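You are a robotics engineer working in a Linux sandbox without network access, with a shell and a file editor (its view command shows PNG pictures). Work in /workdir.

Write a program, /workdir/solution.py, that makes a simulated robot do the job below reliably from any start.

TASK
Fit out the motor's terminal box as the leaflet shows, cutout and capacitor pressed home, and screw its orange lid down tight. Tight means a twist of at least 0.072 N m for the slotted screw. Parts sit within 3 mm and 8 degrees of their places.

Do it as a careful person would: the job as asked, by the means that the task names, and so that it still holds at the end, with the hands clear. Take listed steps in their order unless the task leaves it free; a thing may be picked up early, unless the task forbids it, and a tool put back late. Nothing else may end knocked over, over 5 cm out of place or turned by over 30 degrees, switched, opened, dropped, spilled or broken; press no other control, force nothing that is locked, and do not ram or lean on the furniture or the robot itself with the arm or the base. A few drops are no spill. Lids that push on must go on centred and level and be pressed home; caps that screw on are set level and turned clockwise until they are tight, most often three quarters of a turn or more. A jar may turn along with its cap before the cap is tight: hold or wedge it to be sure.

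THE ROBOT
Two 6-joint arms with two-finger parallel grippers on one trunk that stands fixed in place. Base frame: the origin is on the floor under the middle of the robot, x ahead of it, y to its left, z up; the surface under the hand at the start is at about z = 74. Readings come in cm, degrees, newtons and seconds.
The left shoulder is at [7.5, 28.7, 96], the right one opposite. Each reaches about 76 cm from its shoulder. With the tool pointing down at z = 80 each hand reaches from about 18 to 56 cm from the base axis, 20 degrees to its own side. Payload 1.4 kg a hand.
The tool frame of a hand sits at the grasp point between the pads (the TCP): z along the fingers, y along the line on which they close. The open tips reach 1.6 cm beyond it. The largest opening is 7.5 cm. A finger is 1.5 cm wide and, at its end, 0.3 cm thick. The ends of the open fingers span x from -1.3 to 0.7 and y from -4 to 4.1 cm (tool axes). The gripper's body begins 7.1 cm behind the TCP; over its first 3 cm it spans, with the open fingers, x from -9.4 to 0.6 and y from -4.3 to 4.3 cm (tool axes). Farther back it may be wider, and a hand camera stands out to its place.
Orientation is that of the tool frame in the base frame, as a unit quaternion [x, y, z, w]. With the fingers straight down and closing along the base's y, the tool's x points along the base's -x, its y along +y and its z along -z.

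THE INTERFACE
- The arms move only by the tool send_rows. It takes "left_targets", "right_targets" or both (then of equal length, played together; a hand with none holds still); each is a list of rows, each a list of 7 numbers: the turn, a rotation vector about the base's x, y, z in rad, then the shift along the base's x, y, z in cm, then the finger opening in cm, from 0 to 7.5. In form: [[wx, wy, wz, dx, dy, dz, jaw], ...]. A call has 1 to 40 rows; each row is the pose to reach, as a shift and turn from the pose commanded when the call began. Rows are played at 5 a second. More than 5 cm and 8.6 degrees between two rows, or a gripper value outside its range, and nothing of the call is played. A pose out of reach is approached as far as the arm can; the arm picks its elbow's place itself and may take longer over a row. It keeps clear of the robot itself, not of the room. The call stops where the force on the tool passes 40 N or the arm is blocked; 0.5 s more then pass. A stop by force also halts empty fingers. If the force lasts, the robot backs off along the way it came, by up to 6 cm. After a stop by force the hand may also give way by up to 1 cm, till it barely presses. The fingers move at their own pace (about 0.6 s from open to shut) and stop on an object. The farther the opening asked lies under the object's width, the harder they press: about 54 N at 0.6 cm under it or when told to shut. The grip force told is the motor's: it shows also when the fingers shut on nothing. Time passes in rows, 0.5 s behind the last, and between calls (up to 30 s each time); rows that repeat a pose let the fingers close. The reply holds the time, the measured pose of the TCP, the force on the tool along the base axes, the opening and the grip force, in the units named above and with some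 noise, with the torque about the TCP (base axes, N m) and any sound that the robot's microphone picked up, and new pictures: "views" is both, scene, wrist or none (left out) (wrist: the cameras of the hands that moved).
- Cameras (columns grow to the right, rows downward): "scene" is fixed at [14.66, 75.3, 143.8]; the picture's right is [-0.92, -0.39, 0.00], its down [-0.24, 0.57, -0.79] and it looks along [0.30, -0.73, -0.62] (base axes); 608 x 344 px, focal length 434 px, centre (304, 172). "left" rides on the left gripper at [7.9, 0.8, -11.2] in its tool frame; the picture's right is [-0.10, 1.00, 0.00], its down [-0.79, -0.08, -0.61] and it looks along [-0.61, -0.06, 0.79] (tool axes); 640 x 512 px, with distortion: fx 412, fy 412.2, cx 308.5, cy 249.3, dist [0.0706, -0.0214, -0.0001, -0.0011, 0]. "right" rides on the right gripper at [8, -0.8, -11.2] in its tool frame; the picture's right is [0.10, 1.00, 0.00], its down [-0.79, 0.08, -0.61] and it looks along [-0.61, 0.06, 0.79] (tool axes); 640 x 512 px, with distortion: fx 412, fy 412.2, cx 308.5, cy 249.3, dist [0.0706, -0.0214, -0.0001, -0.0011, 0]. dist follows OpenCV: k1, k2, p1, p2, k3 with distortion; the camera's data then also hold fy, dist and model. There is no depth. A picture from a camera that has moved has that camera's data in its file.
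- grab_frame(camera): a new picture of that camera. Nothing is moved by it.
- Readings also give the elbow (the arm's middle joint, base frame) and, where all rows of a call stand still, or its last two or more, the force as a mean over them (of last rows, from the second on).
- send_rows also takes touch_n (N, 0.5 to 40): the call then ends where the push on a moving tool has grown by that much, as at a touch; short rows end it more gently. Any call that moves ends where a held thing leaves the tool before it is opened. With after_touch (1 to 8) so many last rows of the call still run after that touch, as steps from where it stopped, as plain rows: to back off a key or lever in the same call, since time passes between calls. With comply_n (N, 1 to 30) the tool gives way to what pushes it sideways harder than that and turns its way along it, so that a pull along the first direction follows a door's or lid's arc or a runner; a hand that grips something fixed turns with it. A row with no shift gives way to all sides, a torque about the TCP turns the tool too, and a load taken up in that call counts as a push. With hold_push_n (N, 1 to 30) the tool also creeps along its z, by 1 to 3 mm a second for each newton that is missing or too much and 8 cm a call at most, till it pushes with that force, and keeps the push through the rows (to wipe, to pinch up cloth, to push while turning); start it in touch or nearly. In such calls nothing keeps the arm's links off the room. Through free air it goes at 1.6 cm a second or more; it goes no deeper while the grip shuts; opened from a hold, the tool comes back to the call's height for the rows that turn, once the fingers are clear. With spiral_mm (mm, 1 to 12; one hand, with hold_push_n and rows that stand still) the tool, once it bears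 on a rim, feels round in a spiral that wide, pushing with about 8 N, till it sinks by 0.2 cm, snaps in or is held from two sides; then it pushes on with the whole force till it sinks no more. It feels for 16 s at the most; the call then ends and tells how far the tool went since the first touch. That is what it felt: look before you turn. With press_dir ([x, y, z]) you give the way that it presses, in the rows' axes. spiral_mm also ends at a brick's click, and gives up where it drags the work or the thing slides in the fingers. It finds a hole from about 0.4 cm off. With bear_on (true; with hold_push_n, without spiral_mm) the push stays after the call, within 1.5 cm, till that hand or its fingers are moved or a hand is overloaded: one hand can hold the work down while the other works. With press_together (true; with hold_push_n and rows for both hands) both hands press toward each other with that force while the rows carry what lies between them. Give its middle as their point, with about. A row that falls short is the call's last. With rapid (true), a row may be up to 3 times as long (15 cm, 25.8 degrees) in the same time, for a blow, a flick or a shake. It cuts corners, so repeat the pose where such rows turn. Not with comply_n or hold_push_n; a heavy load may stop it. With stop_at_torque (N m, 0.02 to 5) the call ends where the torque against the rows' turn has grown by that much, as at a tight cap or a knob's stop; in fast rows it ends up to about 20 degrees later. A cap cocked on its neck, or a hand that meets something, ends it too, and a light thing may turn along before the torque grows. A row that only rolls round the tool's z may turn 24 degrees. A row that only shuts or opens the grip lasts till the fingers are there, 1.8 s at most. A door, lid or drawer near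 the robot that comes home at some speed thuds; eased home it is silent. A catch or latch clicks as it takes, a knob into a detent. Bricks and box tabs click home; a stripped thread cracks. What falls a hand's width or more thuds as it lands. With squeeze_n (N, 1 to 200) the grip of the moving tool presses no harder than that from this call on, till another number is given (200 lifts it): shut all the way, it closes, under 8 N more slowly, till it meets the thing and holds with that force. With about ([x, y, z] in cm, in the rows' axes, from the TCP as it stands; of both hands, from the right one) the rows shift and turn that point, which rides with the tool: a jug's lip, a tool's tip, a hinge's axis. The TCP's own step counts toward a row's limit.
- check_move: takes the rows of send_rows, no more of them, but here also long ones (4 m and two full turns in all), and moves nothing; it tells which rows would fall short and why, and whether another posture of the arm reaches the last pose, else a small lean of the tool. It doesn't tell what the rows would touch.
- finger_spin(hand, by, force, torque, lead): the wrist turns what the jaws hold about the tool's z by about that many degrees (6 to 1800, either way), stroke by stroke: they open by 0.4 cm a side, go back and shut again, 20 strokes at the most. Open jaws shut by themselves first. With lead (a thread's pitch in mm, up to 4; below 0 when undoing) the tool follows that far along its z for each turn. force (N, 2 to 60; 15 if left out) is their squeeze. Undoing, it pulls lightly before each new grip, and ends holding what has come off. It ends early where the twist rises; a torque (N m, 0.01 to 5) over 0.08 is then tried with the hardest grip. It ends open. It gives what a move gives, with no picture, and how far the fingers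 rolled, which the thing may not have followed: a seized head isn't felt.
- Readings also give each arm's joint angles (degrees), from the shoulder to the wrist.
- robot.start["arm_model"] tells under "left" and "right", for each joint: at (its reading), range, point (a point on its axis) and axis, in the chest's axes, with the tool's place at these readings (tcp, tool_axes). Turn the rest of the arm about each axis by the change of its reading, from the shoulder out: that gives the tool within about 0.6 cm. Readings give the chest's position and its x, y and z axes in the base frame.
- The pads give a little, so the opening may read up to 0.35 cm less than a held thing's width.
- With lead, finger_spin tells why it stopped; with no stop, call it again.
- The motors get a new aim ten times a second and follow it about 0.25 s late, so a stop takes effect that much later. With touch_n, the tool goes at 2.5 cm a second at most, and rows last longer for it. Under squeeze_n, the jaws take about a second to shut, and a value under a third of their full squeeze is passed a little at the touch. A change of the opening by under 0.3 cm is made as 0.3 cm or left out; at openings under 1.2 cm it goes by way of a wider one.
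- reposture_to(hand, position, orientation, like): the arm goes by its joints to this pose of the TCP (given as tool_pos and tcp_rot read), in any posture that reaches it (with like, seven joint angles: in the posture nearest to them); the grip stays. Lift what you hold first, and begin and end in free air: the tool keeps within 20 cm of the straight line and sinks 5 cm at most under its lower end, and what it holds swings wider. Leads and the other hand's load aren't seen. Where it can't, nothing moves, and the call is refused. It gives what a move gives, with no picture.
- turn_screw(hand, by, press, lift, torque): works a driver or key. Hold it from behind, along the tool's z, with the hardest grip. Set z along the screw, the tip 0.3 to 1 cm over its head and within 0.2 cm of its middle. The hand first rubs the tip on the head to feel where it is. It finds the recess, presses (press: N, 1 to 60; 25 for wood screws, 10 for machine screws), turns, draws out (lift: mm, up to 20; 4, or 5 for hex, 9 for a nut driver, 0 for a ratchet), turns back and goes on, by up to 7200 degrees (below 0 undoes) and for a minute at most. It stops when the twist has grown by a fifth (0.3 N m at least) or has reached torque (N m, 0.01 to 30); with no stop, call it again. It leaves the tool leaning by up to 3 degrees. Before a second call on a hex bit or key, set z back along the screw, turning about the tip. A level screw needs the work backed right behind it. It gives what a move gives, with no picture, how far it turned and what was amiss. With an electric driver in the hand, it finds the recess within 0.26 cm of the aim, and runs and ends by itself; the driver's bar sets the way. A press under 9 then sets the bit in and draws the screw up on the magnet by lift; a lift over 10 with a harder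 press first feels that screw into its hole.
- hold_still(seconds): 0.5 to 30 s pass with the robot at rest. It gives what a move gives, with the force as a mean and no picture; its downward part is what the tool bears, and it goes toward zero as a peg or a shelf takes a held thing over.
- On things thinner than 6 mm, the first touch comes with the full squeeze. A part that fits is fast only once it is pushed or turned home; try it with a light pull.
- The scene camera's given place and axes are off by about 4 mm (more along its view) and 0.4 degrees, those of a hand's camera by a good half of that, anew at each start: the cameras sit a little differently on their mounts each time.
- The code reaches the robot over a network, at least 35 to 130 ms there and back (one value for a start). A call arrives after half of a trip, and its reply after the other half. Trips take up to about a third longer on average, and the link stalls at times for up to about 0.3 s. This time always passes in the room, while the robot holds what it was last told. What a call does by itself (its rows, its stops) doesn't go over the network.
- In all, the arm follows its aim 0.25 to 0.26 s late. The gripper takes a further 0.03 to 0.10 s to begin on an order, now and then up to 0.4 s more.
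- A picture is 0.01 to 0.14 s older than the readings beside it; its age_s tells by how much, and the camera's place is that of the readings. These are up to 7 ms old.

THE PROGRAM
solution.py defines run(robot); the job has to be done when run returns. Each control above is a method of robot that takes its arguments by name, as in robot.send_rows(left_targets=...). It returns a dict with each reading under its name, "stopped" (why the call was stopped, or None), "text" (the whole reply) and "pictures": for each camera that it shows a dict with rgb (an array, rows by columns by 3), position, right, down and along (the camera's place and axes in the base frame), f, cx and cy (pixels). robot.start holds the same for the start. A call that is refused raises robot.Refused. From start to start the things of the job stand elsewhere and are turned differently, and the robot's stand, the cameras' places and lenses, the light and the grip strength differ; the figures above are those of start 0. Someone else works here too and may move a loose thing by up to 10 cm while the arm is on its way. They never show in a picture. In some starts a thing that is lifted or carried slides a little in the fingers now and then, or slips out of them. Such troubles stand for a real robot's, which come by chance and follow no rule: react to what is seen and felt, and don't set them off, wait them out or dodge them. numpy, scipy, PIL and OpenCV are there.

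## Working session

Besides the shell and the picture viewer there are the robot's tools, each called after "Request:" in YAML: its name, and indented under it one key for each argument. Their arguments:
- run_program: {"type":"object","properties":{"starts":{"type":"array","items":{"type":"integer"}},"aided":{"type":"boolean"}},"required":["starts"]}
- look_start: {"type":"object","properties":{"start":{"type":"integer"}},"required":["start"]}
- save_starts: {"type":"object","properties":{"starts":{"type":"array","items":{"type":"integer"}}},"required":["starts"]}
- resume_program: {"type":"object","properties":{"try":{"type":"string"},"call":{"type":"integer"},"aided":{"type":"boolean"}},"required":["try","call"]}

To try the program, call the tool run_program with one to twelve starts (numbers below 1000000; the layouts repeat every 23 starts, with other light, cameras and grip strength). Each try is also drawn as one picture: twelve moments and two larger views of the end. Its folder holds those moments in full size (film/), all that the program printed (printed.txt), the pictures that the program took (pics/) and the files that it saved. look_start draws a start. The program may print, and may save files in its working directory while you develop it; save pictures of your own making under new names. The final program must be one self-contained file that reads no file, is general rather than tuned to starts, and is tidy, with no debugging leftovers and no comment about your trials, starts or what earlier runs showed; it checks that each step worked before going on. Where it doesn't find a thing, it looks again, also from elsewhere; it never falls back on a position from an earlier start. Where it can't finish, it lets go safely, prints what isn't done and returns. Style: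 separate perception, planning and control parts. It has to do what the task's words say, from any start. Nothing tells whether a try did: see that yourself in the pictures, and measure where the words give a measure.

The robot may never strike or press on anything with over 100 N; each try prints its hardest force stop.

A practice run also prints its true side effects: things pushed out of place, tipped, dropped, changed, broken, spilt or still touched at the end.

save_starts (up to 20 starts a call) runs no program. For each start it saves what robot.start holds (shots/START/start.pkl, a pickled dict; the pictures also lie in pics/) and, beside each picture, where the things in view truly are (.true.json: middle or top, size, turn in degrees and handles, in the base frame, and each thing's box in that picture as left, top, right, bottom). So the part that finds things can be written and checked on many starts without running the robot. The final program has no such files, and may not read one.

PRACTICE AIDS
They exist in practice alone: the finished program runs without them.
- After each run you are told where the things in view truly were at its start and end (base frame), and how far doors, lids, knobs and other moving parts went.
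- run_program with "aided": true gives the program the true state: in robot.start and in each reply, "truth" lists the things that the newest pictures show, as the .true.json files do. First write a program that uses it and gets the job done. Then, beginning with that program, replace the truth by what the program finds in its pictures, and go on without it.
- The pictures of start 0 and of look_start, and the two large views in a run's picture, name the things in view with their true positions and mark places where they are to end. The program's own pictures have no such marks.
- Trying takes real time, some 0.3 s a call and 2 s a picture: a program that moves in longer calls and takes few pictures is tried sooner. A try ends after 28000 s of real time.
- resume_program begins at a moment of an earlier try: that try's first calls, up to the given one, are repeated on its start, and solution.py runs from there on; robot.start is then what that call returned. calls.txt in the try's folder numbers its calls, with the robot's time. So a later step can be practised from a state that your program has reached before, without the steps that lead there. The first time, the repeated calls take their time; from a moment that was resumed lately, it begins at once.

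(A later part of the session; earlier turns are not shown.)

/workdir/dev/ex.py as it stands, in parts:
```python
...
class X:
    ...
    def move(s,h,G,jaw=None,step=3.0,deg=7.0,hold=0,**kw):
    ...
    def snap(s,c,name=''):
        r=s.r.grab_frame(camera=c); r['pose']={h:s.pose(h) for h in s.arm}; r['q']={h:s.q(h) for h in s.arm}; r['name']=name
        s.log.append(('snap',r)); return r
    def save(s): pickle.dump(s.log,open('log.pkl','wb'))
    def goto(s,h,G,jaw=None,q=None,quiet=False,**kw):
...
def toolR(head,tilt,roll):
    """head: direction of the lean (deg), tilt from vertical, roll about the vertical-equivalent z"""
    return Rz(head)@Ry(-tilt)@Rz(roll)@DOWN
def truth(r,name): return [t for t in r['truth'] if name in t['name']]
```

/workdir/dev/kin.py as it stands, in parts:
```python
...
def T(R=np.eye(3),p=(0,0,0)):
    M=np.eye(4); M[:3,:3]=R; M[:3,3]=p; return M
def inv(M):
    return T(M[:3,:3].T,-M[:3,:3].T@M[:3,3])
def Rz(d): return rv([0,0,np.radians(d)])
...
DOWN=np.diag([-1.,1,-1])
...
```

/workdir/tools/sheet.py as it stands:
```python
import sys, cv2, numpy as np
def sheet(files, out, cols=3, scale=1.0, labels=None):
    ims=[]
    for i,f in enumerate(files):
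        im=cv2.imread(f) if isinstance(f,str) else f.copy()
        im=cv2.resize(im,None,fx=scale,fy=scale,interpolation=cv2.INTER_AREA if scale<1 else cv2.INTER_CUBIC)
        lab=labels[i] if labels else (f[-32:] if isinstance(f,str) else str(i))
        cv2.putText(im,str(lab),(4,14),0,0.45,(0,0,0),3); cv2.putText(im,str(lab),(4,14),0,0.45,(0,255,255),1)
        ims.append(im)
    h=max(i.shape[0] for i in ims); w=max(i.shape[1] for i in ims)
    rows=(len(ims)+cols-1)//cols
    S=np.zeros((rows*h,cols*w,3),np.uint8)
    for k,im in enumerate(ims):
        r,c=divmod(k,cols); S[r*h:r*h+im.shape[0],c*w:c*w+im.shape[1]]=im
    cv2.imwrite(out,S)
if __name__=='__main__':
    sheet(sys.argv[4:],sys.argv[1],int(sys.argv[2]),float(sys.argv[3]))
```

View /workdir/tmp/a.png

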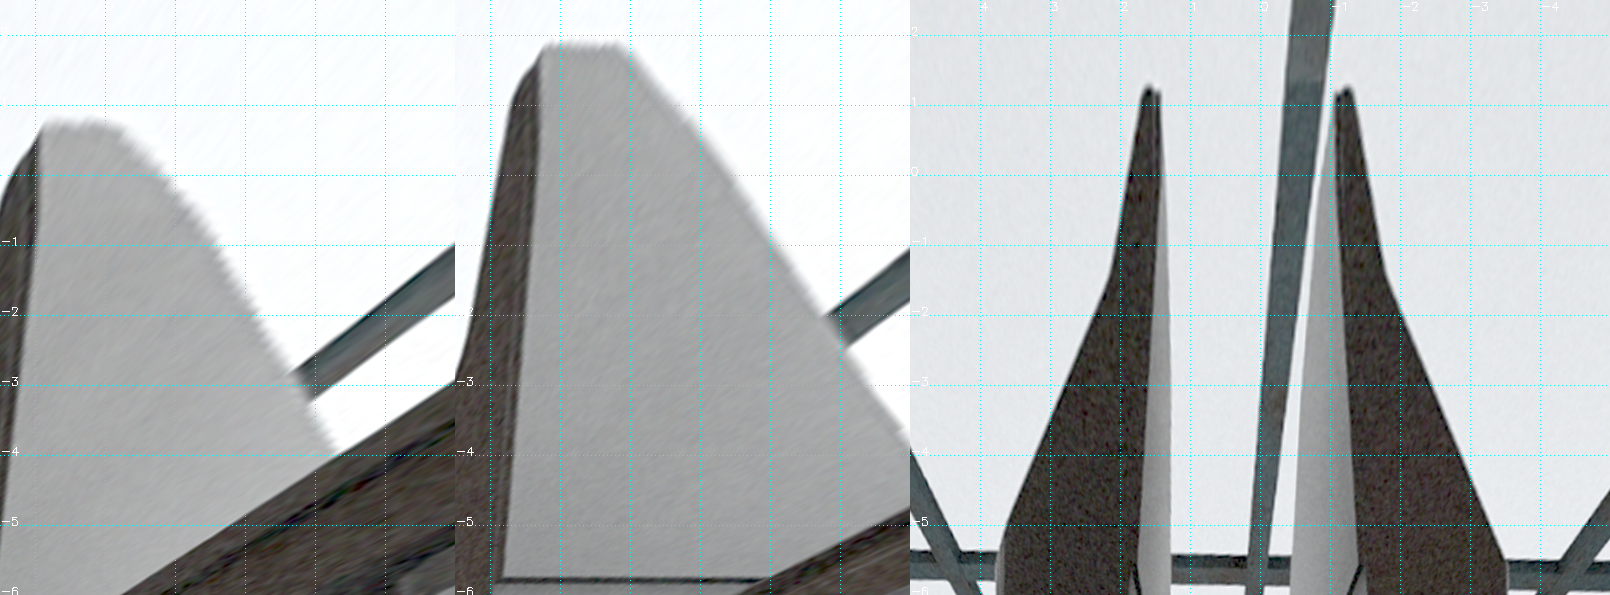

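```bash
cd /workdir; cat > solution.py <<'E'
import sys,os
sys.path.insert(0,'/workdir/dev')
def run(robot):
    from ex import X,T,Ry,Rz,Rx,DOWN,np,toolR,solve,truth,note
    x=X(robot)
    h='left'
    W=T(Rz(45),[28.56,50.6,88.7])
    def B(p,roll=0): return W@T(Rz(roll)@DOWN,p)
    def tr():
        r=robot.grab_frame(camera='scene'); print([(t['centre'],t['yaw'],t['tilt']) for t in truth(r,'motor')])
    x.goto(h,B([-3.5,0,8]),jaw=0)
    x.goto(h,B([-3.5,0,0.2]))
    for d in (1,1.5,2,3,4,5,6):
        x.move(h,B([-3.5-d,0,0.2]),step=.3,hold=2); tr()
    x.move(h,B([-3.5-4,0,0.2]),step=.3,hold=2); tr()
    x.move(h,B([-3.5-4,0,5]))
    x.snap(h)
    # table touch
    x.goto(h,T(Rz(45)@DOWN,[22,38,95]))
    x.goto(h,T(Rz(45)@DOWN,[20,38,78]))
    for z in (76.5,76,75.5,75,74.5,74,73,72,71):
        x.move(h,T(Rz(45)@DOWN,[20,38,z]),step=.3,hold=2)
    x.goto(h,T(Rz(45)@DOWN,[20,38,80]))
    x.save()
E
```

```text
(no output)
```

Request:
run_program:
  starts: [2]
  aided: true

```text
start 2: the program ran to its end; ended at 48 s after 32 calls; force stops 11, the hardest at 46 N; side effects: tb motor is still touched; picture: runs/008_start2/film.png
truly, at the start (base frame, cm): terminal block middle [21.0, 62.3, 74.7], turned 24.0 degrees; cable grommet middle [11.7, 60.5, 74.9], turned 143.0 degrees; hooded box lid middle [52.4, 33.7, 75.7], turned 117.0 degrees; thermal cutout middle [-6.1, 60.1, 74.9], turned 122.0 degrees; run capacitor middle [5.4, 62.4, 75.5], turned -120.0 degrees; slotted screw middle [27.1, 24.7, 74.4], turned -153.0 degrees; open pump motor middle [29.3, 49.2, 81.3], turned -45.0 degrees; flat screwdriver middle [18.9, 72.9, 85.3], turned -41.0 degrees; red wound pole middle [63.0, 0.8, 76.8], turned 45.0 degrees; yellow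 wound pole middle [58.1, 5.8, 76.8], turned 45.0 degrees; leaflet middle [51.3, 69.9, 87.3], turned -34.0 degrees; blue wound pole middle [53.1, 10.7, 76.8], turned 45.0 degrees
truly, at the end (base frame, cm): terminal block middle [21.0, 62.3, 74.7], turned 24.0 degrees; cable grommet middle [11.7, 60.5, 74.9], turned 143.0 degrees; hooded box lid middle [52.4, 33.7, 75.7], turned 117.0 degrees; run capacitor middle [5.4, 62.4, 75.5], turned -120.0 degrees; open pump motor middle [29.3, 49.2, 81.3], turned -45.0 degrees; flat screwdriver middle [18.9, 72.9, 85.3], turned -41.0 degrees; red wound pole middle [63.0, 0.8, 76.8], turned 45.0 degrees; yellow wound pole middle [58.1, 5.8, 76.8], turned 45.0 degrees; blue wound pole middle [53.1, 10.7, 76.8], turned 45.0 degrees; leaflet middle [51.3, 69.9, 87.3], turned -34.0 degrees; blue wound pole middle [58.1, 15.7, 76.8], turned 45.0 degrees
1.6, 4.2] open 0.0 stopped in row 12 (left hand): the force on the tool passed its limit at 43 N (the readings are from after the stop); the commanded pose is now the measured one
left move t 31.5 to [20.  38.  75.5] err [1.14 0.59 8.07] [ 2.49 -0.33 -0.18] F [-0.7, -1.4, 3.7] open 0.0 stopped in row 11 (left hand): the force on the tool passed its limit at 43 N (the readings are from after the stop); the commanded pose is now the measured one
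left move t 34.2 to [20. 38. 75.] err [0.81 0.46 8.53] [ 2.51 -0.08 -0.33] F [0.5, -0.5, 0.5] open 0.0 stopped in row 11 (left hand): the force on the tool passed its limit at 44 N (the readings are from after the stop); the commanded pose is now the measured one
left move t 36.9 to [20.  38.  74.5] err [0.87 0.52 8.97] [ 2.84 -0.56 -0.29] F [0.0, 0.1, 1.7] open 0.0 stopped in row 11 (left hand): the force on the tool passed its limit at 43 N (the readings are from after the stop); the commanded pose is now the measured one
left move t 39.5 to [20. 38. 74.] err [0.89 0.55 9.41] [ 2.99 -0.62 -0.29] F [-0.7, -1.0, 2.7] open 0.0 stopped in row 11 (left hand): the force on the tool passed its limit at 44 N (the readings are from after the stop); the commanded pose is now the measured one
left move t 42.0 to [20. 38. 73.] err [ 0.68  0.44 10.38] [ 2.73 -0.6  -0.33] F [-1.2, -1.3, 2.1] open 0.0 stopped in row 10 (left hand): the force on the tool passed its limit at 42 N (the readings are from after the stop); the commanded pose is now the measured one
left move t 44.4 to [20. 38. 72.] err [ 0.42  0.3  11.44] [ 2.34 -0.27 -0.44] F [-2.1, -0.1, 4.5] open 0.0 stopped in row 9 (left hand): the force on the tool passed its limit at 43 N (the readings are from after the stop); the commanded pose is now the measured one
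left move t 46.8 to [20. 38. 71.] err [ 0.17  0.17 12.44] [ 2.06  0.11 -0.59] F [-1.6, -1.1, 3.8] open 0.0 stopped in row 9 (left hand): the force on the tool passed its limit at 42 N (the readings are from after the stop); the commanded pose is now the measured one
left goto t 48.0 to [20. 38. 80.] err [0.01 0.12 3.43] [ 1.93  0.43 -0.59] F [-1.1, -2.1, 3.2] stopped in row 2 (left hand): the force on the tool passed its limit at 46 N (the readings are from after the stop); the commanded pose is now the measured one stops so far: 11, the hardest at 46 N | stopped in row 2 (left hand): the force on the tool passed its limit at 46 N (the readings are from after the stop); the commanded pose is now the measured one
```

```bash
cd /workdir; head -20 runs/008_start2/printed.txt | cut -c1-250
```

```text
left goto t 2.0 to [26.09 48.13 96.7 ] err [ 0.02 -0.1  -0.01] [ 0.49 -0.29  0.18] F [0.6, 1.6, 1.6] None 
left goto t 3.1 to [26.09 48.13 88.9 ] err [ 0.08  0.01 -0.03] [ 0.19 -0.17 -0.08] F [0.3, 1.1, 0.3] None 
left move t 5.0 to [25.38 47.42 88.9 ] err [ 0.06  0.09 -0.09] [-0.19  0.17 -0.08] F [-0.1, 0.6, 1.2] open 0.0 None
[([29.3, 49.2, 81.3], -45.0, 0)]
left move t 6.6 to [25.02 47.06 88.9 ] err [ 0.32  0.33 -0.05] [ 0.47 -0.55  0.03] F [1.4, 0.8, 0.5] open 0.0 None
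[([29.3, 49.2, 81.3], -45.0, 0)]
left move t 8.1 to [24.67 46.71 88.9 ] err [ 0.62  0.65 -0.02] [ 1.19 -1.37  0.03] F [1.9, 1.7, 0.0] open 0.0 None
[([29.3, 49.2, 81.3], -45.0, 0)]
left move t 10.1 to [23.96 46.   88.9 ] err [1.29 1.29 0.03] [ 2.72 -2.97 -0.03] F [2.9, 2.7, -0.2] open 0.0 None
[([29.3, 49.2, 81.3], -45.0, 0)]
left move t 12.0 to [23.26 45.3  88.9 ] err [1.95 1.97 0.08] [ 4.16 -4.36  0.12] F [3.0, 3.1, -0.2] open 0.0 None
[([29.3, 49.2, 81.3], -45.0, 0)]
left move t 14.0 to [22.55 44.59 88.9 ] err [2.65 2.67 0.13] [ 5.7  -5.96  0.05] F [4.4, 4.7, -0.5] open 0.0 None
[([29.3, 49.2, 81.3], -45.0, 0)]
left move t 16.0 to [21.84 43.88 88.9 ] err [3.31 3.36 0.18] [ 7.34 -7.52  0.25] F [4.6, 5.6, -2.1] open 0.0 None
[([29.3, 49.2, 81.3], -45.0, 0)]
left move t 18.5 to [23.26 45.3  88.9 ] err [1.96 1.99 0.09] [ 4.61 -4.54  0.22] F [1.7, 2.0, -2.9] open 0.0 None
[([29.3, 49.2, 81.3], -45.0, 0)]
left move t 19.6 to [23.26 45.3  93.7 ] err [-0.22  0.01 -0.14] [0.23 0.34 0.13] F [-1.0, -1.0, -0.8] open 0.0 None
left goto t 20.8 to [22. 38. 95.] err [-0.03  0.34  0.  ] [ 0.21  0.09 -0.08] F [2.2, 2.0, 0.5] None 
```

```bash
cd /workdir; cat > dev/akin.py <<'E'
import numpy as np
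from kin import *
BASE={'left':np.array([6.0,30.0,96.0]),'right':np.array([6.0,-30.0,96.0])}
def rot(ax,a):
    a=np.asarray(a,float); R=np.zeros(a.shape+(3,3)); i,j=(ax+1)%3,(ax+2)%3
    R[...,ax,ax]=1; R[...,i,i]=R[...,j,j]=np.cos(a); R[...,j,i]=np.sin(a); R[...,i,j]=-np.sin(a); return R
def fk(h,q,full=False):
    R1=rot(2,q[0]); p2=BASE[h]+R1@[2.0,0,0]
    p3=p2+R1@rot(1,q[1])@[0,0,26.4]
    p4=p3+R1@rot(1,q[1]+q[2])@[-6,0,24.5]
    R4=R1@rot(1,q[1]+q[2]+q[3]-np.pi); W=p4+R4@[0,0,-7.41]
    R5=R4@rot(0,q[4]); R=R5@rot(2,q[5])@DOWN
    G=T(R,W+R@[4.4,0,16.62])
    if not full: return G
    A=np.array([[0,0,1],R1[:,1],R1[:,1],R1[:,1],R4[:,0],R5[:,2]]); P=np.array([BASE[h],p2,p3,p4,W,W])
    return G,A,P
def jac(h,q):
    G,A,P=fk(h,q,True); return np.r_[np.cross(A,G[:3,3]-P).T,A.T]
def ik(h,G):
    R=G[:3,:3]; W=G[:3,3]-R@[4.4,0,16.62]-BASE[h]
    a=np.arctan2(W[1],W[0]); Q=rot(2,-a)@R@DOWN
    b=-np.arcsin(Q[1,2]); f=np.arctan2(Q[0,2],Q[2,2]); c=np.arctan2(Q[1,0],Q[1,1])
    r=np.hypot(W[0],W[1])-2+7.41*np.sin(f); z=W[2]+7.41*np.cos(f)
    L=np.hypot(24.5,6); e=np.arccos(np.clip((r*r+z*z-26.4**2-L*L)/(2*26.4*L),-1,1))
    q2=np.arctan2(r,z)-np.arctan2(L*np.sin(e),26.4+L*np.cos(e)); q3=e+np.arctan2(6,24.5)
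    return np.array([a,q2,q3,f+np.pi-q2-q3,b,c])
def qread(h,r):
    j=np.radians(r[h+'_joint angles']); s=1 if h=='left' else -1
    return np.array([-s*j[0],j[1],j[3],j[4],s*(j[5]-np.pi/2),s*j[6]])
def pose(h,r): return T(Rot.from_quat(r[h+'_tcp_rot']).as_matrix(),r[h+'_tool_pos'])
E
python3 - <<'E'
import sys; sys.path[:0]=['dev','tools']
from akin import *
import pickle
np.set_printoptions(precision=2,suppress=True,linewidth=160)
for run,h in(('005_start2','left'),('006_start0','left'),('007_start0','right')):
    L=[r for n,r in pickle.load(open(f'runs/{run}/log.pkl','rb')) if n=='move']
    E=np.array([np.r_[(inv(pose(h,r))@fk(h,qread(h,r)))[:3,3],np.degrees(ik(h,pose(h,r))-qread(h,r))] for r in L])
    print(E.mean(0),E.std(0))
L=[r for n,r in pickle.load(open('runs/007_start0/log.pkl','rb')) if n=='move']
k=[i for i,r in enumerate(L) if abs(r['time']-60.5)<.1][0]
h='left'
for d,r in zip((.05,.1,.15,.2,.25,.3,.4,.5,.6,.5,.4,.3,.2,.1,0),L[k:]):
    qc=ik(h,T(DOWN,[35+d,21,80])); q=ik(h,pose(h,r)); print(d,np.degrees(qc),np.degrees(q),np.degrees(qread(h,r)),r['left_wrist_torque'])
L=[r for n,r in pickle.load(open('runs/008_start2/log.pkl','rb')) if n=='move']
W=T(Rz(45),[28.56,50.6,88.7])
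for d,r in zip((1,1.5,2,3,4,5,6,4),L[2:]):
    qc=ik(h,W@T(DOWN,[-3.5-d,0,.2])); q=qread(h,r); J=jac(h,q); J[:3]/=100
    tau=J.T@np.r_[r['left_force'],r['left_wrist_torque']]
    print(d,np.degrees(qc-q),tau)
E
```

```text
[ 0.    0.01 -0.01 -0.01 -0.    0.02 -0.01 -0.01 -0.01] [0.02 0.02 0.03 0.04 0.06 0.07 0.05 0.04 0.06]
[ 0.    0.    0.   -0.    0.01 -0.01  0.    0.   -0.01] [0.03 0.02 0.02 0.04 0.06 0.07 0.06 0.05 0.06]
[ 0.02 -0.01  0.01 -0.02 -0.01 -0.03 -0.02  0.05  0.05] [0.01 0.01 0.01 0.03 0.03 0.03 0.05 0.06 0.05]
0.05 [-15.06  28.31 112.54  39.15  -0.    15.06] [-15.09  28.59 112.71  38.98   0.16  15.21] [-15.1  28.6 112.6  39.1   0.1  15.2] [-0.02, 0.0, -0.02]
0.1 [-15.04  28.39 112.41  39.2   -0.    15.04] [-15.11  28.58 112.69  39.01   0.16  15.22] [-15.1  28.6 112.6  39.1   0.1  15.2] [-0.03, -0.02, -0.01]
0.15 [-15.02  28.48 112.27  39.25  -0.    15.02] [-15.04  28.59 112.43  39.12   0.08  15.16] [-15.   28.6 112.4  39.1   0.1  15.1] [-0.02, 0.01, 0.01]
0.2 [-15.    28.56 112.13  39.31  -0.    15.  ] [-14.94  28.59 112.17  39.27   0.11  15.05] [-15.   28.6 112.2  39.3   0.1  15.1] [-0.02, -0.01, -0.01]
0.25 [-14.97  28.65 111.99  39.36  -0.    14.97] [-14.94  28.59 112.17  39.27   0.11  15.05] [-15.   28.6 112.2  39.3   0.1  15.1] [-0.04, -0.02, 0.01]
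0.3 [-14.95  28.73 111.86  39.41  -0.    14.95] [-15.02  28.58 112.02  39.32   0.14  15.13] [-15.   28.6 112.   39.3   0.1  15.1] [-0.04, -0.02, 0.0]
0.4 [-14.91  28.9  111.58  39.52  -0.    14.91] [-14.91  28.72 111.42  39.63   0.06  14.79] [-14.9  28.7 111.5  39.5   0.1  14.8] [0.05, 0.04, 0.0]
0.5 [-14.87  29.07 111.3   39.63  -0.    14.87] [-14.92  28.75 111.43  39.59   0.06  14.81] [-14.9  28.8 111.4  39.5   0.1  14.8] [-0.01, 0.0, 0.03]
0.6 [-14.83  29.24 111.03  39.73  -0.    14.83] [-14.88  29.05 110.98  39.75   0.06  14.65] [-14.9  29.1 111.   39.7   0.1  14.7] [0.0, 0.01, 0.02]
0.5 [-14.87  29.07 111.3   39.63  -0.    14.87] [-14.89  28.99 111.11  39.68   0.06  14.66] [-14.9  29.  111.   39.7   0.1  14.7] [0.01, -0.01, 0.01]
0.4 [-14.91  28.9  111.58  39.52  -0.    14.91] [-14.96  29.1  111.34  39.7    0.08  14.74] [-15.   29.  111.4  39.7   0.1  14.7] [0.03, -0.01, 0.0]
0.3 [-14.95  28.73 111.86  39.41  -0.    14.95] [-15.02  29.08 111.62  39.55   0.05  14.68] [-15.   29.  111.7  39.5   0.1  14.8] [-0.03, 0.02, -0.01]
0.2 [-15.    28.56 112.13  39.31  -0.    15.  ] [-15.03  29.03 111.76  39.49   0.16  14.8 ] [-15.   29.  111.8  39.5   0.1  14.7] [-0.02, 0.0, 0.01]
0.1 [-15.04  28.39 112.41  39.2   -0.    15.04] [-15.1   28.72 112.03  39.52   0.16  14.75] [-15.   28.7 112.1  39.4   0.1  14.8] [-0.02, -0.03, -0.05]
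0 [-15.08  28.22 112.68  39.09  -0.    15.08] [-15.    28.66 112.3   39.43   0.13  14.78] [-15.   28.7 112.3  39.3   0.1  14.8] [-0.02, 0.03, -0.02]
1 [-0.01 -0.52  0.32 -0.1  -0.    0.11] [ 0.13 -0.31 -0.34 -0.03  0.05 -0.02]
1.5 [-0.05 -0.35  0.35  0.6  -0.    0.05] [-0.09 -0.18 -0.57 -0.31 -0.07  0.02]
2 [-0.1  -0.19  0.47  1.52 -0.    0.1 ] [ 0.02 -0.18 -0.85 -0.62 -0.03  0.03]
3 [-0.19 -0.06  0.76  3.31 -0.    0.19] [-0.03 -0.24 -1.29 -0.98 -0.05 -0.04]
4 [-0.29 -0.16  1.18  5.08 -0.1   0.19] [ 0.07 -0.21 -1.35 -1.01  0.01 -0.01]
5 [-0.3  -0.18  1.44  6.94 -0.2   0.2 ] [ 0.1  -0.31 -2.01 -1.55  0.06 -0.05]
6 [-0.42 -0.13  1.44  9.09 -0.3   0.32] [ 0.28 -0.01 -1.9  -1.76  0.16 -0.03]
4 [-0.19  0.24  0.78  5.48 -0.3  -0.01] [ 0.09  0.47 -0.27 -0.72  0.04 -0.01]
```

```bash
cd /workdir; cat > solution.py <<'E'
import sys,os
sys.path.insert(0,'/workdir/dev')
def run(robot):
    from ex import X,T,Ry,Rz,Rx,DOWN,np,toolR,solve,truth,note,lg
    import akin,pickle,time
    x=X(robot); t0=time.time()
    h='left'
    G=T(toolR(-10,25,0),[55,22,97])
    x.goto(h,T(toolR(0,15,0),[35,22,102]))
    x.goto(h,G)
    q0=akin.ik(h,G); out=[]
    def go(q,hold=0):
        A=x.cmd[h]; p=akin.fk(h,q)
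        r=robot.send_rows(left_targets=[[*lg(p[:3,:3]@A[:3,:3].T),*(p[:3,3]-A[:3,3]),7.5]]*(1+hold)); x.cmd[h]=p
        out.append((q,{k:v for k,v in r.items() if k.startswith('left') or k=='time'}))
    for j in range(6):
        st=[.06,.12,.12,.08,.08,.1][j]
        for k in list(range(1,11))+list(range(9,-11,-1))+list(range(-9,1)):
            q=q0.copy(); q[j]+=np.radians(st*k); go(q)
    pickle.dump(out,open('fr.pkl','wb')); print(time.time()-t0)
E
```

```text
(no output)
```

Request:
run_program:
  starts: [0,4]

```text
start 0: the program ran to its end; ended at 202 s after 242 calls; force stops 0; side effects: none; picture: runs/009_start0/film.png
truly, at the start (base frame, cm): terminal block middle [41.1, 12.1, 74.7], turned 88.0 degrees; cable grommet middle [29.9, 19.4, 74.9], turned -162.0 degrees; hooded box lid middle [60.3, -17.2, 75.7], turned 174.0 degrees; thermal cutout middle [40.2, 34.3, 74.8], turned -170.0 degrees; run capacitor middle [31.5, 6.4, 75.5], turned 4.0 degrees; slotted screw middle [30.9, 28.5, 74.4], turned 167.0 degrees; slotted screw middle [38.1, -1.2, 74.4], turned -68.0 degrees; slotted screw middle [32.9, -10.1, 74.3], turned 148.0 degrees; slotted screw middle [37.0, -14.5, 74.3], turned 166.0 degrees; open pump motor middle [50.5, 9.1, 81.3], turned -90.0 degrees; blue wound pole middle [40.1, -35.0, 76.8], turned 0.0 degrees; blue wound pole middle [47.1, -35.0, 76.8], turned 0.0 degrees; cross screwdriver middle [57.7, -35.5, 84.8], turned -107.0 degrees; yellow wound pole middle [40.1, -42.0, 76.8], turned 0.0 degrees; yellow wound pole middle [47.1, -42.0, 76.8], turned 0.0 degrees; flat screwdriver middle [60.0, 33.2, 85.3], turned -86.0 degrees
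truly, at the end (base frame, cm): terminal block middle [41.1, 12.1, 74.7], turned 88.0 degrees; cable grommet middle [29.9, 19.4, 74.9], turned -162.0 degrees; hooded box lid middle [60.3, -17.2, 75.7], turned 174.0 degrees; thermal cutout middle [40.2, 34.3, 74.8], turned -170.0 degrees; run capacitor middle [31.5, 6.4, 75.5], turned 4.0 degrees; slotted screw middle [30.9, 28.5, 74.4], turned 167.0 degrees; slotted screw middle [38.1, -1.2, 74.4], turned -68.0 degrees; slotted screw middle [32.9, -10.1, 74.3], turned 148.0 degrees; slotted screw middle [37.0, -14.5, 74.3], turned 166.0 degrees; flat screwdriver middle [60.0, 33.2, 85.3], turned -86.0 degrees; open pump motor middle [50.5, 9.1, 81.3], turned -90.0 degrees; blue wound pole middle [40.1, -35.0, 76.8], turned 0.0 degrees; blue wound pole middle [47.1, -35.0, 76.8], turned 0.0 degrees; leaflet middle [81.9, 0.1, 87.3], turned -87.0 degrees; cross screwdriver middle [57.7, -35.5, 84.8], turned -107.0 degrees; yellow wound pole middle [40.1, -42.0, 76.8], turned 0.0 degrees
left goto t 1.8 to [ 35.  22. 102.] err [-0.03 -0.26 -0.06] [ 0.01  0.18 -0.11] F [3.3, -0.6, 1.4] None 
left goto t 3.7 to [55. 22. 97.] err [-0.14 -0.16  0.1 ] [-0.08  0.09  0.34] F [-5.4, 1.0, -1.2] None 
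101.48624587059021

start 4: the program ran to its end; ended at 196 s after 242 calls; force stops 0; side effects: none; picture: runs/009_start4/film.png
truly, at the start (base frame, cm): terminal block middle [35.9, 6.1, 74.7], turned 180.0 degrees; cable grommet middle [33.9, -13.7, 74.9], turned -34.0 degrees; hooded box lid middle [53.6, -30.8, 75.7], turned -82.0 degrees; thermal cutout middle [61.4, 31.4, 74.9], turned 158.0 degrees; run capacitor middle [31.1, 30.4, 75.5], turned -16.0 degrees; slotted screw middle [33.1, -4.5, 74.3], turned -113.0 degrees; slotted screw middle [38.9, -8.4, 74.3], turned -95.0 degrees; slotted screw middle [33.6, -25.1, 74.4], turned 21.0 degrees; slotted screw middle [39.9, -4.0, 74.4], turned 22.0 degrees; open pump motor middle [50.5, -0.9, 81.3], turned -90.0 degrees; flat screwdriver middle [60.0, 23.2, 85.3], turned -86.0 degrees
truly, at the end (base frame, cm): terminal block middle [35.9, 6.1, 74.7], turned 180.0 degrees; cable grommet middle [33.9, -13.7, 74.9], turned -34.0 degrees; hooded box lid middle [53.6, -30.8, 75.7], turned -82.0 degrees; thermal cutout middle [61.4, 31.4, 74.9], turned 158.0 degrees; run capacitor middle [31.1, 30.4, 75.5], turned -16.0 degrees; slotted screw middle [33.1, -4.5, 74.3], turned -113.0 degrees; slotted screw middle [38.9, -8.4, 74.3], turned -95.0 degrees; slotted screw middle [33.6, -25.1, 74.4], turned 21.0 degrees; slotted screw middle [39.9, -4.0, 74.4], turned 22.0 degrees; flat screwdriver middle [60.0, 23.2, 85.3], turned -86.0 degrees; open pump motor middle [50.5, -0.9, 81.3], turned -90.0 degrees; leaflet middle [80.4, -4.3, 87.3], turned -69.0 degrees
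left goto t 1.6 to [ 35.  22. 102.] err [ 0.03 -0.1  -0.07] [-0.01  0.3   0.11] F [0.9, 0.3, 0.3] None 
left goto t 3.4 to [55. 22. 97.] err [-0.02  0.   -0.25] [0.32 0.05 0.08] F [-5.4, 1.3, -2.2] None 
96.8521375656128
```

```bash
cd /workdir; ls runs; python3 -c "import matplotlib" 
```

```text
002_start1
004_start0
005_start2
006_start0
007_start0
008_start2
009_start0
009_start4Traceback (most recent call last):
  File "<string>", line 1, in <module>
    import matplotlib
ModuleNotFoundError: No module named 'matplotlib'
```

```bash
cd /workdir; cat > tools/plot.py <<'E'
import cv2,numpy as np
COL=[(200,0,0),(0,0,220),(0,150,0),(180,0,180),(0,150,200),(100,100,100)]
def plot(series,w=500,h=300,title='',dots=True):
    im=np.full((h,w,3),255,np.uint8)
    xs=np.concatenate([np.asarray(s[0],float) for s in series]); ys=np.concatenate([np.asarray(s[1],float) for s in series])
    x0,x1,y0,y1=xs.min(),xs.max()+1e-9,ys.min(),ys.max()+1e-9
    f=lambda x,y:(int(40+(x-x0)/(x1-x0)*(w-50)),int(h-20-(y-y0)/(y1-y0)*(h-40)))
    for v in np.linspace(y0,y1,5): cv2.line(im,f(x0,v),f(x1,v),(225,225,225)); cv2.putText(im,f'{v:.2f}',(0,f(x0,v)[1]),0,.35,(0,0,0))
    for v in np.linspace(x0,x1,5): cv2.line(im,f(v,y0),f(v,y1),(225,225,225)); cv2.putText(im,f'{v:.2f}',(f(v,y0)[0]-20,h-5),0,.35,(0,0,0))
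    for k,s in enumerate(series):
        P=[f(a,b) for a,b in zip(s[0],s[1])]
        if len(s)<3: cv2.polylines(im,[np.array(P)],False,COL[k%6],1,cv2.LINE_AA)
        if dots:
            for p in P: cv2.circle(im,p,2,COL[k%6],-1)
    cv2.putText(im,title,(50,14),0,.45,(0,0,0)); return im
E
python3 - <<'E'
import sys; sys.path[:0]=['dev','tools']
from akin import *
from plot import plot
from sheet import sheet
import pickle
h='left'; ims=[]
D=[pickle.load(open(f'runs/009_start{s}/fr.pkl','rb')) for s in (0,4)]
def est(r):
    q=qread(h,r); P=pose(h,r)
    for _ in range(2):
        J=jac(h,q); G=fk(h,q)
        A=np.r_[J[:3]/.007,J[3:]/.001,np.eye(6)/.0006]; b=np.r_[(P[:3,3]-G[:3,3])/.007,lg(P[:3,:3]@G[:3,:3].T)/.001,(qread(h,r)-q)/.0006]
        q=q+np.linalg.lstsq(A,b,rcond=None)[0]
    return q
for j in range(6):
    S=[]
    for d in D:
        c=np.degrees([q[j] for q,r in d[40*j:40*j+40]]); m=np.degrees([est(r)[j] for q,r in d[40*j:40*j+40]]); c0=c[-1]
        S+=[(np.arange(40),m-c0)]
    S.append((np.arange(40),c-c0)); ims.append(plot(S,title=f'joint {j+1}'))
sheet(ims,'tmp/a.png',3,1,['']*6)
print(np.diff([r['time'] for q,r in D[0]])[:10])
E
```

```text
[0.8 0.8 0.8 0.9 0.8 0.8 0.8 0.8 0.8 0.9]
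```

View /workdir/tmp/a.png

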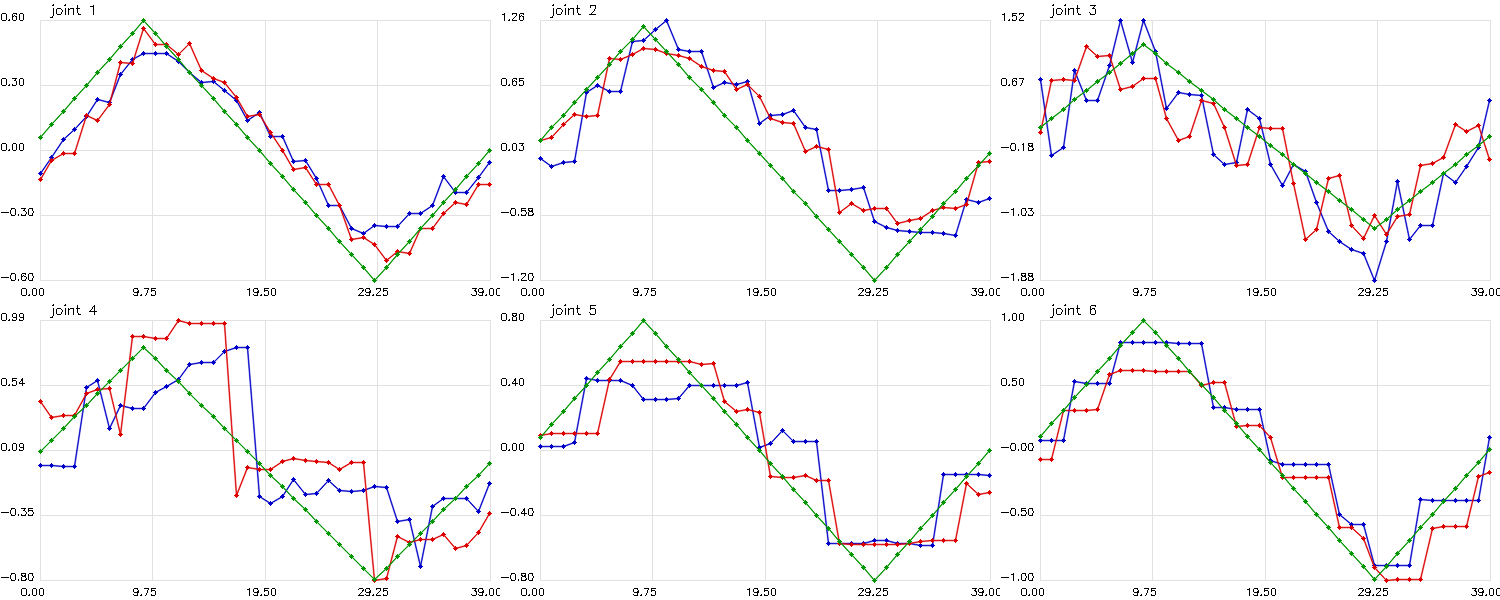

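```bash
cd /workdir; cat >> dev/akin.py <<'E'
def est(h,r):
    q=qread(h,r); P=pose(h,r)
    for _ in range(2):
        J=jac(h,q); G=fk(h,q)
        A=np.r_[J[:3]/.007,J[3:]/.001,np.eye(6)/.0006]; b=np.r_[(P[:3,3]-G[:3,3])/.007,lg(P[:3,:3]@G[:3,:3].T)/.001,(qread(h,r)-q)/.0006]
        q=q+np.linalg.lstsq(A,b,rcond=None)[0]
    return q
E
cat > solution.py <<'E'
import sys,os
sys.path.insert(0,'/workdir/dev')
def run(robot):
    from ex import X,T,Ry,Rz,Rx,DOWN,np,toolR,solve,truth,note,lg
    import akin,pickle,time
    x=X(robot); t0=time.time()
    h='left'
    G=T(toolR(-10,25,0),[55,22,95])
    x.goto(h,T(toolR(0,15,0),[35,22,102]))
    x.goto(h,G)
    q0=akin.ik(h,G); out=[]
    def log(n,r): out.append((n,q0,{k:v for k,v in r.items() if k.startswith('left') or k=='time'}))
    def go(n,qs):
        A=x.cmd[h]; P=[akin.fk(h,q) for q in qs]
        r=robot.send_rows(left_targets=[[*lg(p[:3,:3]@A[:3,:3].T),*(p[:3,3]-A[:3,3]),7.5] for p in P]); x.cmd[h]=P[-1]
        log(n,r)
    for k in range(20): log('still',robot.hold_still(seconds=.5))
    for k in range(20): go('zero',[q0])
    for k in range(10): log('other',robot.send_rows(right_targets=[[0,0,0,0,0,0,7.5]]))
    for k in range(10): go('zero5',[q0]*8)
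    a=np.radians([.4,1,.8,1,1,.6])
    for k in range(10):
        go('dither',[q0+a*s for s in (1,1,-.8,-.8,.6,.6,-.45,-.45,.3,.3,-.2,-.2,.1,.1,0)])
    for k in range(10):
        go('ramp',[akin.ik(h,T(G[:3,:3],G[:3,3]+[0,0,z])) for z in (1,2,2,1.6,1.2,.8,.4,0)])
    for k in range(10): log('still',robot.hold_still(seconds=.5))
    pickle.dump(out,open('fr.pkl','wb')); print(time.time()-t0)
E
cat > tmp/an.py <<'E'
import sys; sys.path[:0]=['dev','tools']
from akin import *
from plot import plot
from sheet import sheet
import pickle,glob
h='left'; ims=[]
for f in sorted(glob.glob(f'runs/{sys.argv[1]}_*/fr.pkl')):
    d=pickle.load(open(f,'rb'))
    E=np.degrees([est(h,r)-q for n,q,r in d]); P=np.array([pose(h,r)[:3,3]-fk(h,q)[:3,3] for n,q,r in d]); t=np.arange(len(d))
    ims+=[plot([(t,E[:,j]) for j in range(5)],900,330,'joints blue,red,green,magenta,orange'),plot([(t,P[:,j]) for j in range(3)],900,330,'xyz')]
sheet(ims,'tmp/a.png',2,1,['']*len(ims))
E
```

```text
(no output)
```

Request:
run_program:
  starts: [0,4]

```text
start 0: the program ran to its end; ended at 142 s after 92 calls; force stops 0; side effects: none; picture: runs/010_start0/film.png
truly, at the start (base frame, cm): terminal block middle [41.1, 12.1, 74.7], turned 88.0 degrees; cable grommet middle [29.9, 19.4, 74.9], turned -162.0 degrees; hooded box lid middle [60.3, -17.2, 75.7], turned 174.0 degrees; thermal cutout middle [40.2, 34.3, 74.8], turned -170.0 degrees; run capacitor middle [31.5, 6.4, 75.5], turned 4.0 degrees; slotted screw middle [30.9, 28.5, 74.4], turned 167.0 degrees; slotted screw middle [38.1, -1.2, 74.4], turned -68.0 degrees; slotted screw middle [32.9, -10.1, 74.3], turned 148.0 degrees; slotted screw middle [37.0, -14.5, 74.3], turned 166.0 degrees; open pump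 motor middle [50.5, 9.1, 81.3], turned -90.0 degrees; blue wound pole middle [40.1, -35.0, 76.8], turned 0.0 degrees; blue wound pole middle [47.1, -35.0, 76.8], turned 0.0 degrees; cross screwdriver middle [57.7, -35.5, 84.8], turned -107.0 degrees; yellow wound pole middle [40.1, -42.0, 76.8], turned 0.0 degrees; yellow wound pole middle [47.1, -42.0, 76.8], turned 0.0 degrees; flat screwdriver middle [60.0, 33.2, 85.3], turned -86.0 degrees
truly, at the end (base frame, cm): terminal block middle [41.1, 12.1, 74.7], turned 88.0 degrees; cable grommet middle [29.9, 19.4, 74.9], turned -162.0 degrees; hooded box lid middle [60.3, -17.2, 75.7], turned 174.0 degrees; thermal cutout middle [40.2, 34.3, 74.8], turned -170.0 degrees; run capacitor middle [31.5, 6.4, 75.5], turned 4.0 degrees; slotted screw middle [30.9, 28.5, 74.4], turned 167.0 degrees; slotted screw middle [38.1, -1.2, 74.4], turned -68.0 degrees; slotted screw middle [32.9, -10.1, 74.3], turned 148.0 degrees; slotted screw middle [37.0, -14.5, 74.3], turned 166.0 degrees; flat screwdriver middle [60.0, 33.2, 85.3], turned -86.0 degrees; open pump motor middle [50.5, 9.1, 81.3], turned -90.0 degrees; blue wound pole middle [40.1, -35.0, 76.8], turned 0.0 degrees; leaflet middle [81.9, 0.1, 87.3], turned -87.0 degrees; blue wound pole middle [47.1, -35.0, 76.8], turned 0.0 degrees; cross screwdriver middle [57.7, -35.5, 84.8], turned -107.0 degrees; yellow wound pole middle [40.1, -42.0, 76.8], turned 0.0 degrees
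left goto t 1.9 to [ 35.  22. 102.] err [-0.06 -0.23 -0.06] [0.   0.18 0.  ] F [3.1, -0.9, 1.4] None 
left goto t 3.9 to [55. 22. 95.] err [-0.08 -0.24  0.07] [ 0.04 -0.04  0.26] F [5.0, -0.9, 1.8] None 
64.28182172775269

start 4: the program ran to its end; ended at 140 s after 92 calls; force stops 0; side effects: none; picture: runs/010_start4/film.png
truly, at the start (base frame, cm): terminal block middle [35.9, 6.1, 74.7], turned 180.0 degrees; cable grommet middle [33.9, -13.7, 74.9], turned -34.0 degrees; hooded box lid middle [53.6, -30.8, 75.7], turned -82.0 degrees; thermal cutout middle [61.4, 31.4, 74.9], turned 158.0 degrees; run capacitor middle [31.1, 30.4, 75.5], turned -16.0 degrees; slotted screw middle [33.1, -4.5, 74.3], turned -113.0 degrees; slotted screw middle [38.9, -8.4, 74.3], turned -95.0 degrees; slotted screw middle [33.6, -25.1, 74.4], turned 21.0 degrees; slotted screw middle [39.9, -4.0, 74.4], turned 22.0 degrees; open pump motor middle [50.5, -0.9, 81.3], turned -90.0 degrees; flat screwdriver middle [60.0, 23.2, 85.3], turned -86.0 degrees
truly, at the end (base frame, cm): terminal block middle [35.9, 6.1, 74.7], turned 180.0 degrees; cable grommet middle [33.9, -13.7, 74.9], turned -34.0 degrees; hooded box lid middle [53.6, -30.8, 75.7], turned -82.0 degrees; thermal cutout middle [61.4, 31.4, 74.9], turned 158.0 degrees; run capacitor middle [31.1, 30.4, 75.5], turned -16.0 degrees; slotted screw middle [33.1, -4.5, 74.3], turned -113.0 degrees; slotted screw middle [38.9, -8.4, 74.3], turned -95.0 degrees; slotted screw middle [33.6, -25.1, 74.4], turned 21.0 degrees; slotted screw middle [39.9, -4.0, 74.4], turned 22.0 degrees; flat screwdriver middle [60.0, 23.2, 85.3], turned -86.0 degrees; open pump motor middle [50.5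, -0.9, 81.3], turned -90.0 degrees; leaflet middle [80.4, -4.3, 87.3], turned -69.0 degrees
left goto t 1.6 to [ 35.  22. 102.] err [-0.01 -0.1  -0.11] [-0.13  0.52  0.1 ] F [0.5, 0.6, -0.8] None 
left goto t 3.4 to [55. 22. 95.] err [-0.02 -0.11 -0.16] [ 0.24  0.06 -0.05] F [0.4, 0.3, -0.6] None 
63.0013313293457
```

```bash
cd /workdir; python3 tmp/an.py 010
```

```text
(no output)
```

View /workdir/tmp/a.png

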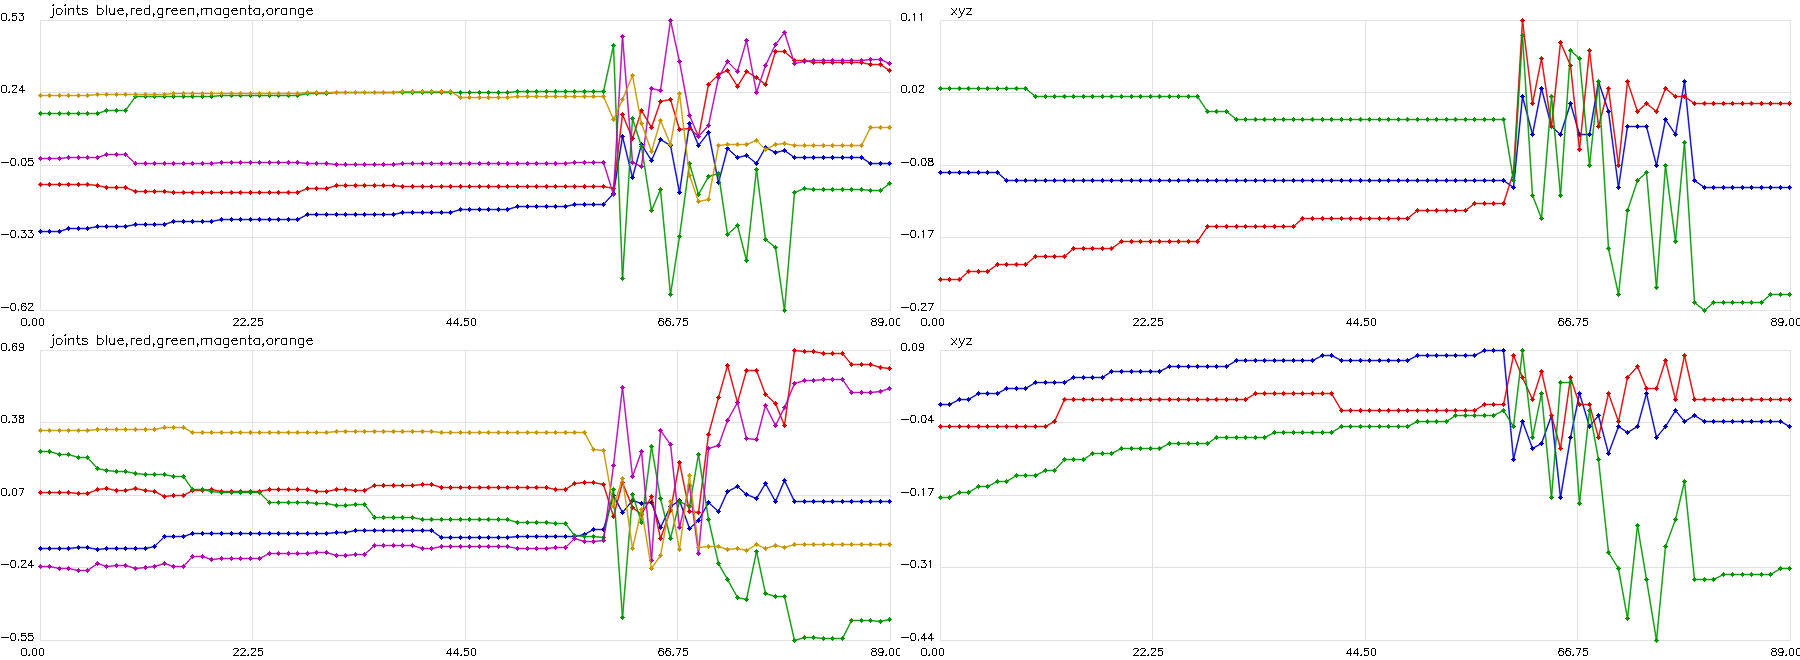

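```bash
cd /workdir; python3 tmp/an.py 009 2>&1 | tail -1; python3 - <<'E'
import sys; sys.path[:0]=['dev','tools']
from akin import *
from plot import plot
from sheet import sheet
import pickle,glob
h='left'; ims=[]
for f in sorted(glob.glob(f'runs/009_*/fr.pkl')):
    d=pickle.load(open(f,'rb'))
    E=np.degrees([est(h,r)-q for q,r in d]); t=np.arange(len(d))
    tau=np.array([(jac(h,q)*np.r_[.01,.01,.01,1,1,1][:,None]).T@np.r_[r['left_force'],r['left_wrist_torque']] for q,r in d])
    ims+=[plot([(t,E[:,j]) for j in range(5)],1800,400,'joints blue,red,green,magenta,orange')]
    for j in range(6): print(j,np.polyfit(np.radians(E[:,j]),tau[:,j],1),np.corrcoef(E[:,j],tau[:,j])[0,1],tau[:,j].std())
sheet(ims,'tmp/a.png',1,1,['']*len(ims))
E
```

```text
ValueError: not enough values to unpack (expected 3, got 2)
0 [-14.90269575  -0.05749784] -0.08464807144055844 0.25892213302207945
1 [15.93116575  0.07014305] 0.1251728147400484 0.4426879835413828
2 [8.25463265 0.09500455] 0.061056447326173754 0.7654822559537261
3 [5.43736632 0.04373153] 0.03832282101751993 0.6392174996662471
4 [ 5.59887324 -0.01691621] 0.14224548892194497 0.08834726279661234
5 [0.74743715 0.00483197] 0.036908235042303346 0.03570136349309006
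0 [ 2.55624736e+01 -5.53017680e-03] 0.14055014489704085 0.2724098996778366
1 [5.36928573 0.02009578] 0.037390813710239335 0.432658360575834
2 [2.25040515e+01 1.85350243e-02] 0.1634269704975263 0.6884387162070801
3 [ 1.7804061  -0.00588839] 0.012674222534795542 0.5691374270116814
4 [-3.40075234 -0.00380839] -0.07700318565664935 0.09290004267358028
5 [1.50209181 0.00801241] 0.08856734028949104 0.03364598788026175
```

View /workdir/tmp/a.png

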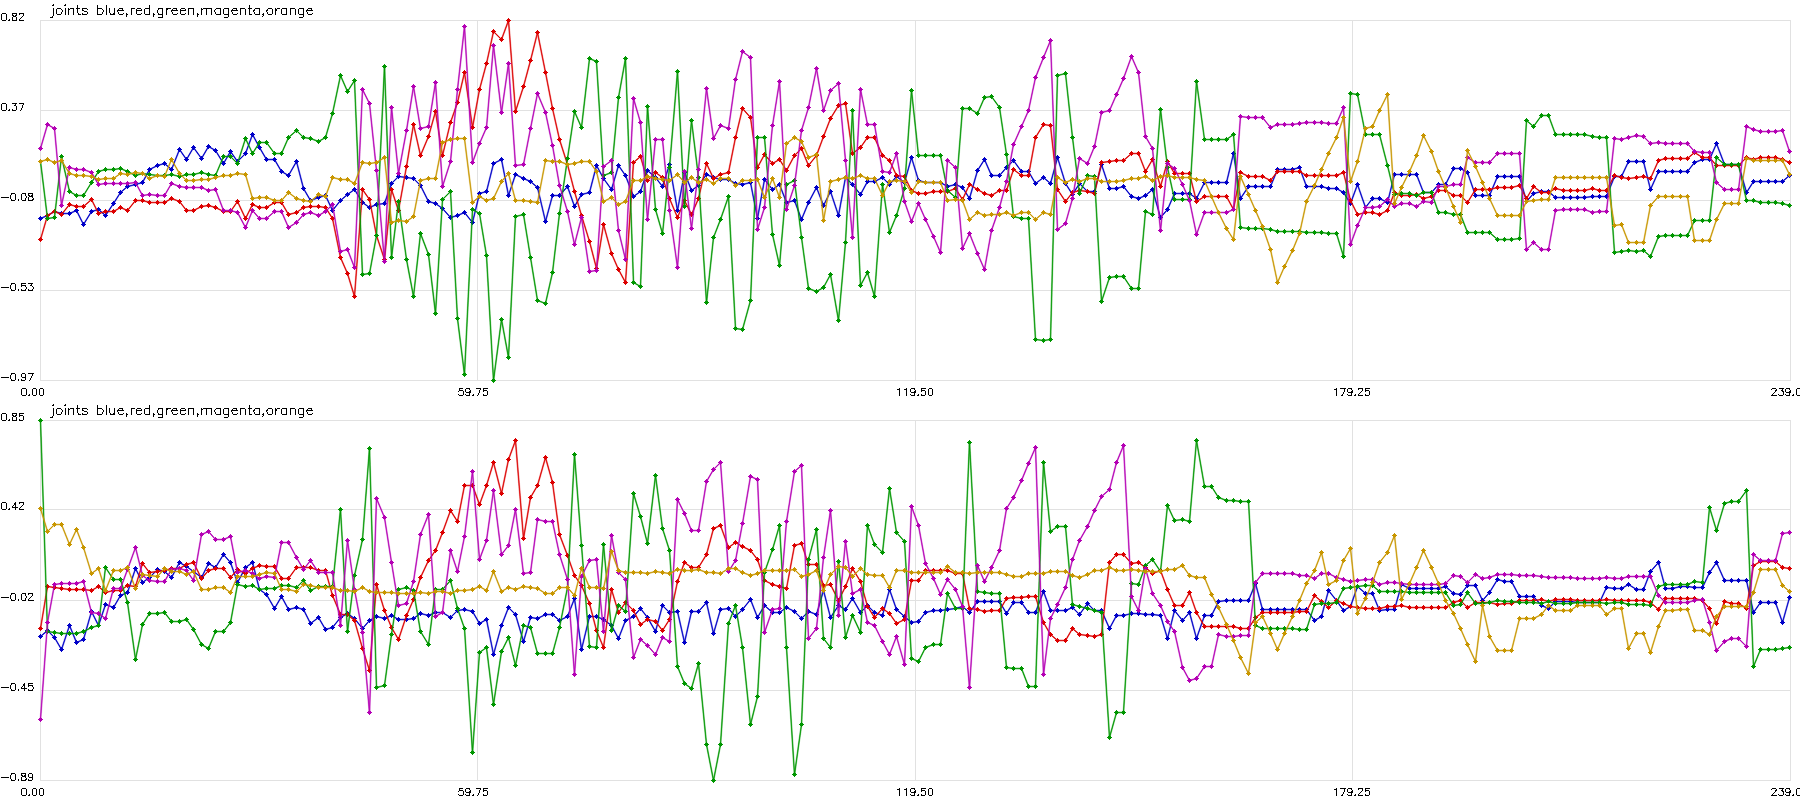

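```bash
cd /workdir; python3 - <<'E'
import sys; sys.path[:0]=['dev','tools']
from akin import *
from plot import plot
from sheet import sheet
import pickle,glob
h='left'; ims=[]
for f in sorted(glob.glob(f'runs/009_*/fr.pkl')):
    d=pickle.load(open(f,'rb'))
    P=np.array([pose(h,r)[:3,3]-fk(h,q)[:3,3] for q,r in d]); t=np.arange(len(d))
    ims+=[plot([(t,P[:,j]) for j in range(3)],1800,350,'xyz')]
    print(np.degrees(d[0][0]))
sheet(ims,'tmp/a.png',1,1,['']*len(ims))
E
```

```text
[-9.16522346 38.94344597 55.45088278 60.60767768 -0.32742652 -0.70219366]
[-9.16522346 38.94344597 55.45088278 60.60767768 -0.32742652 -0.70219366]
```

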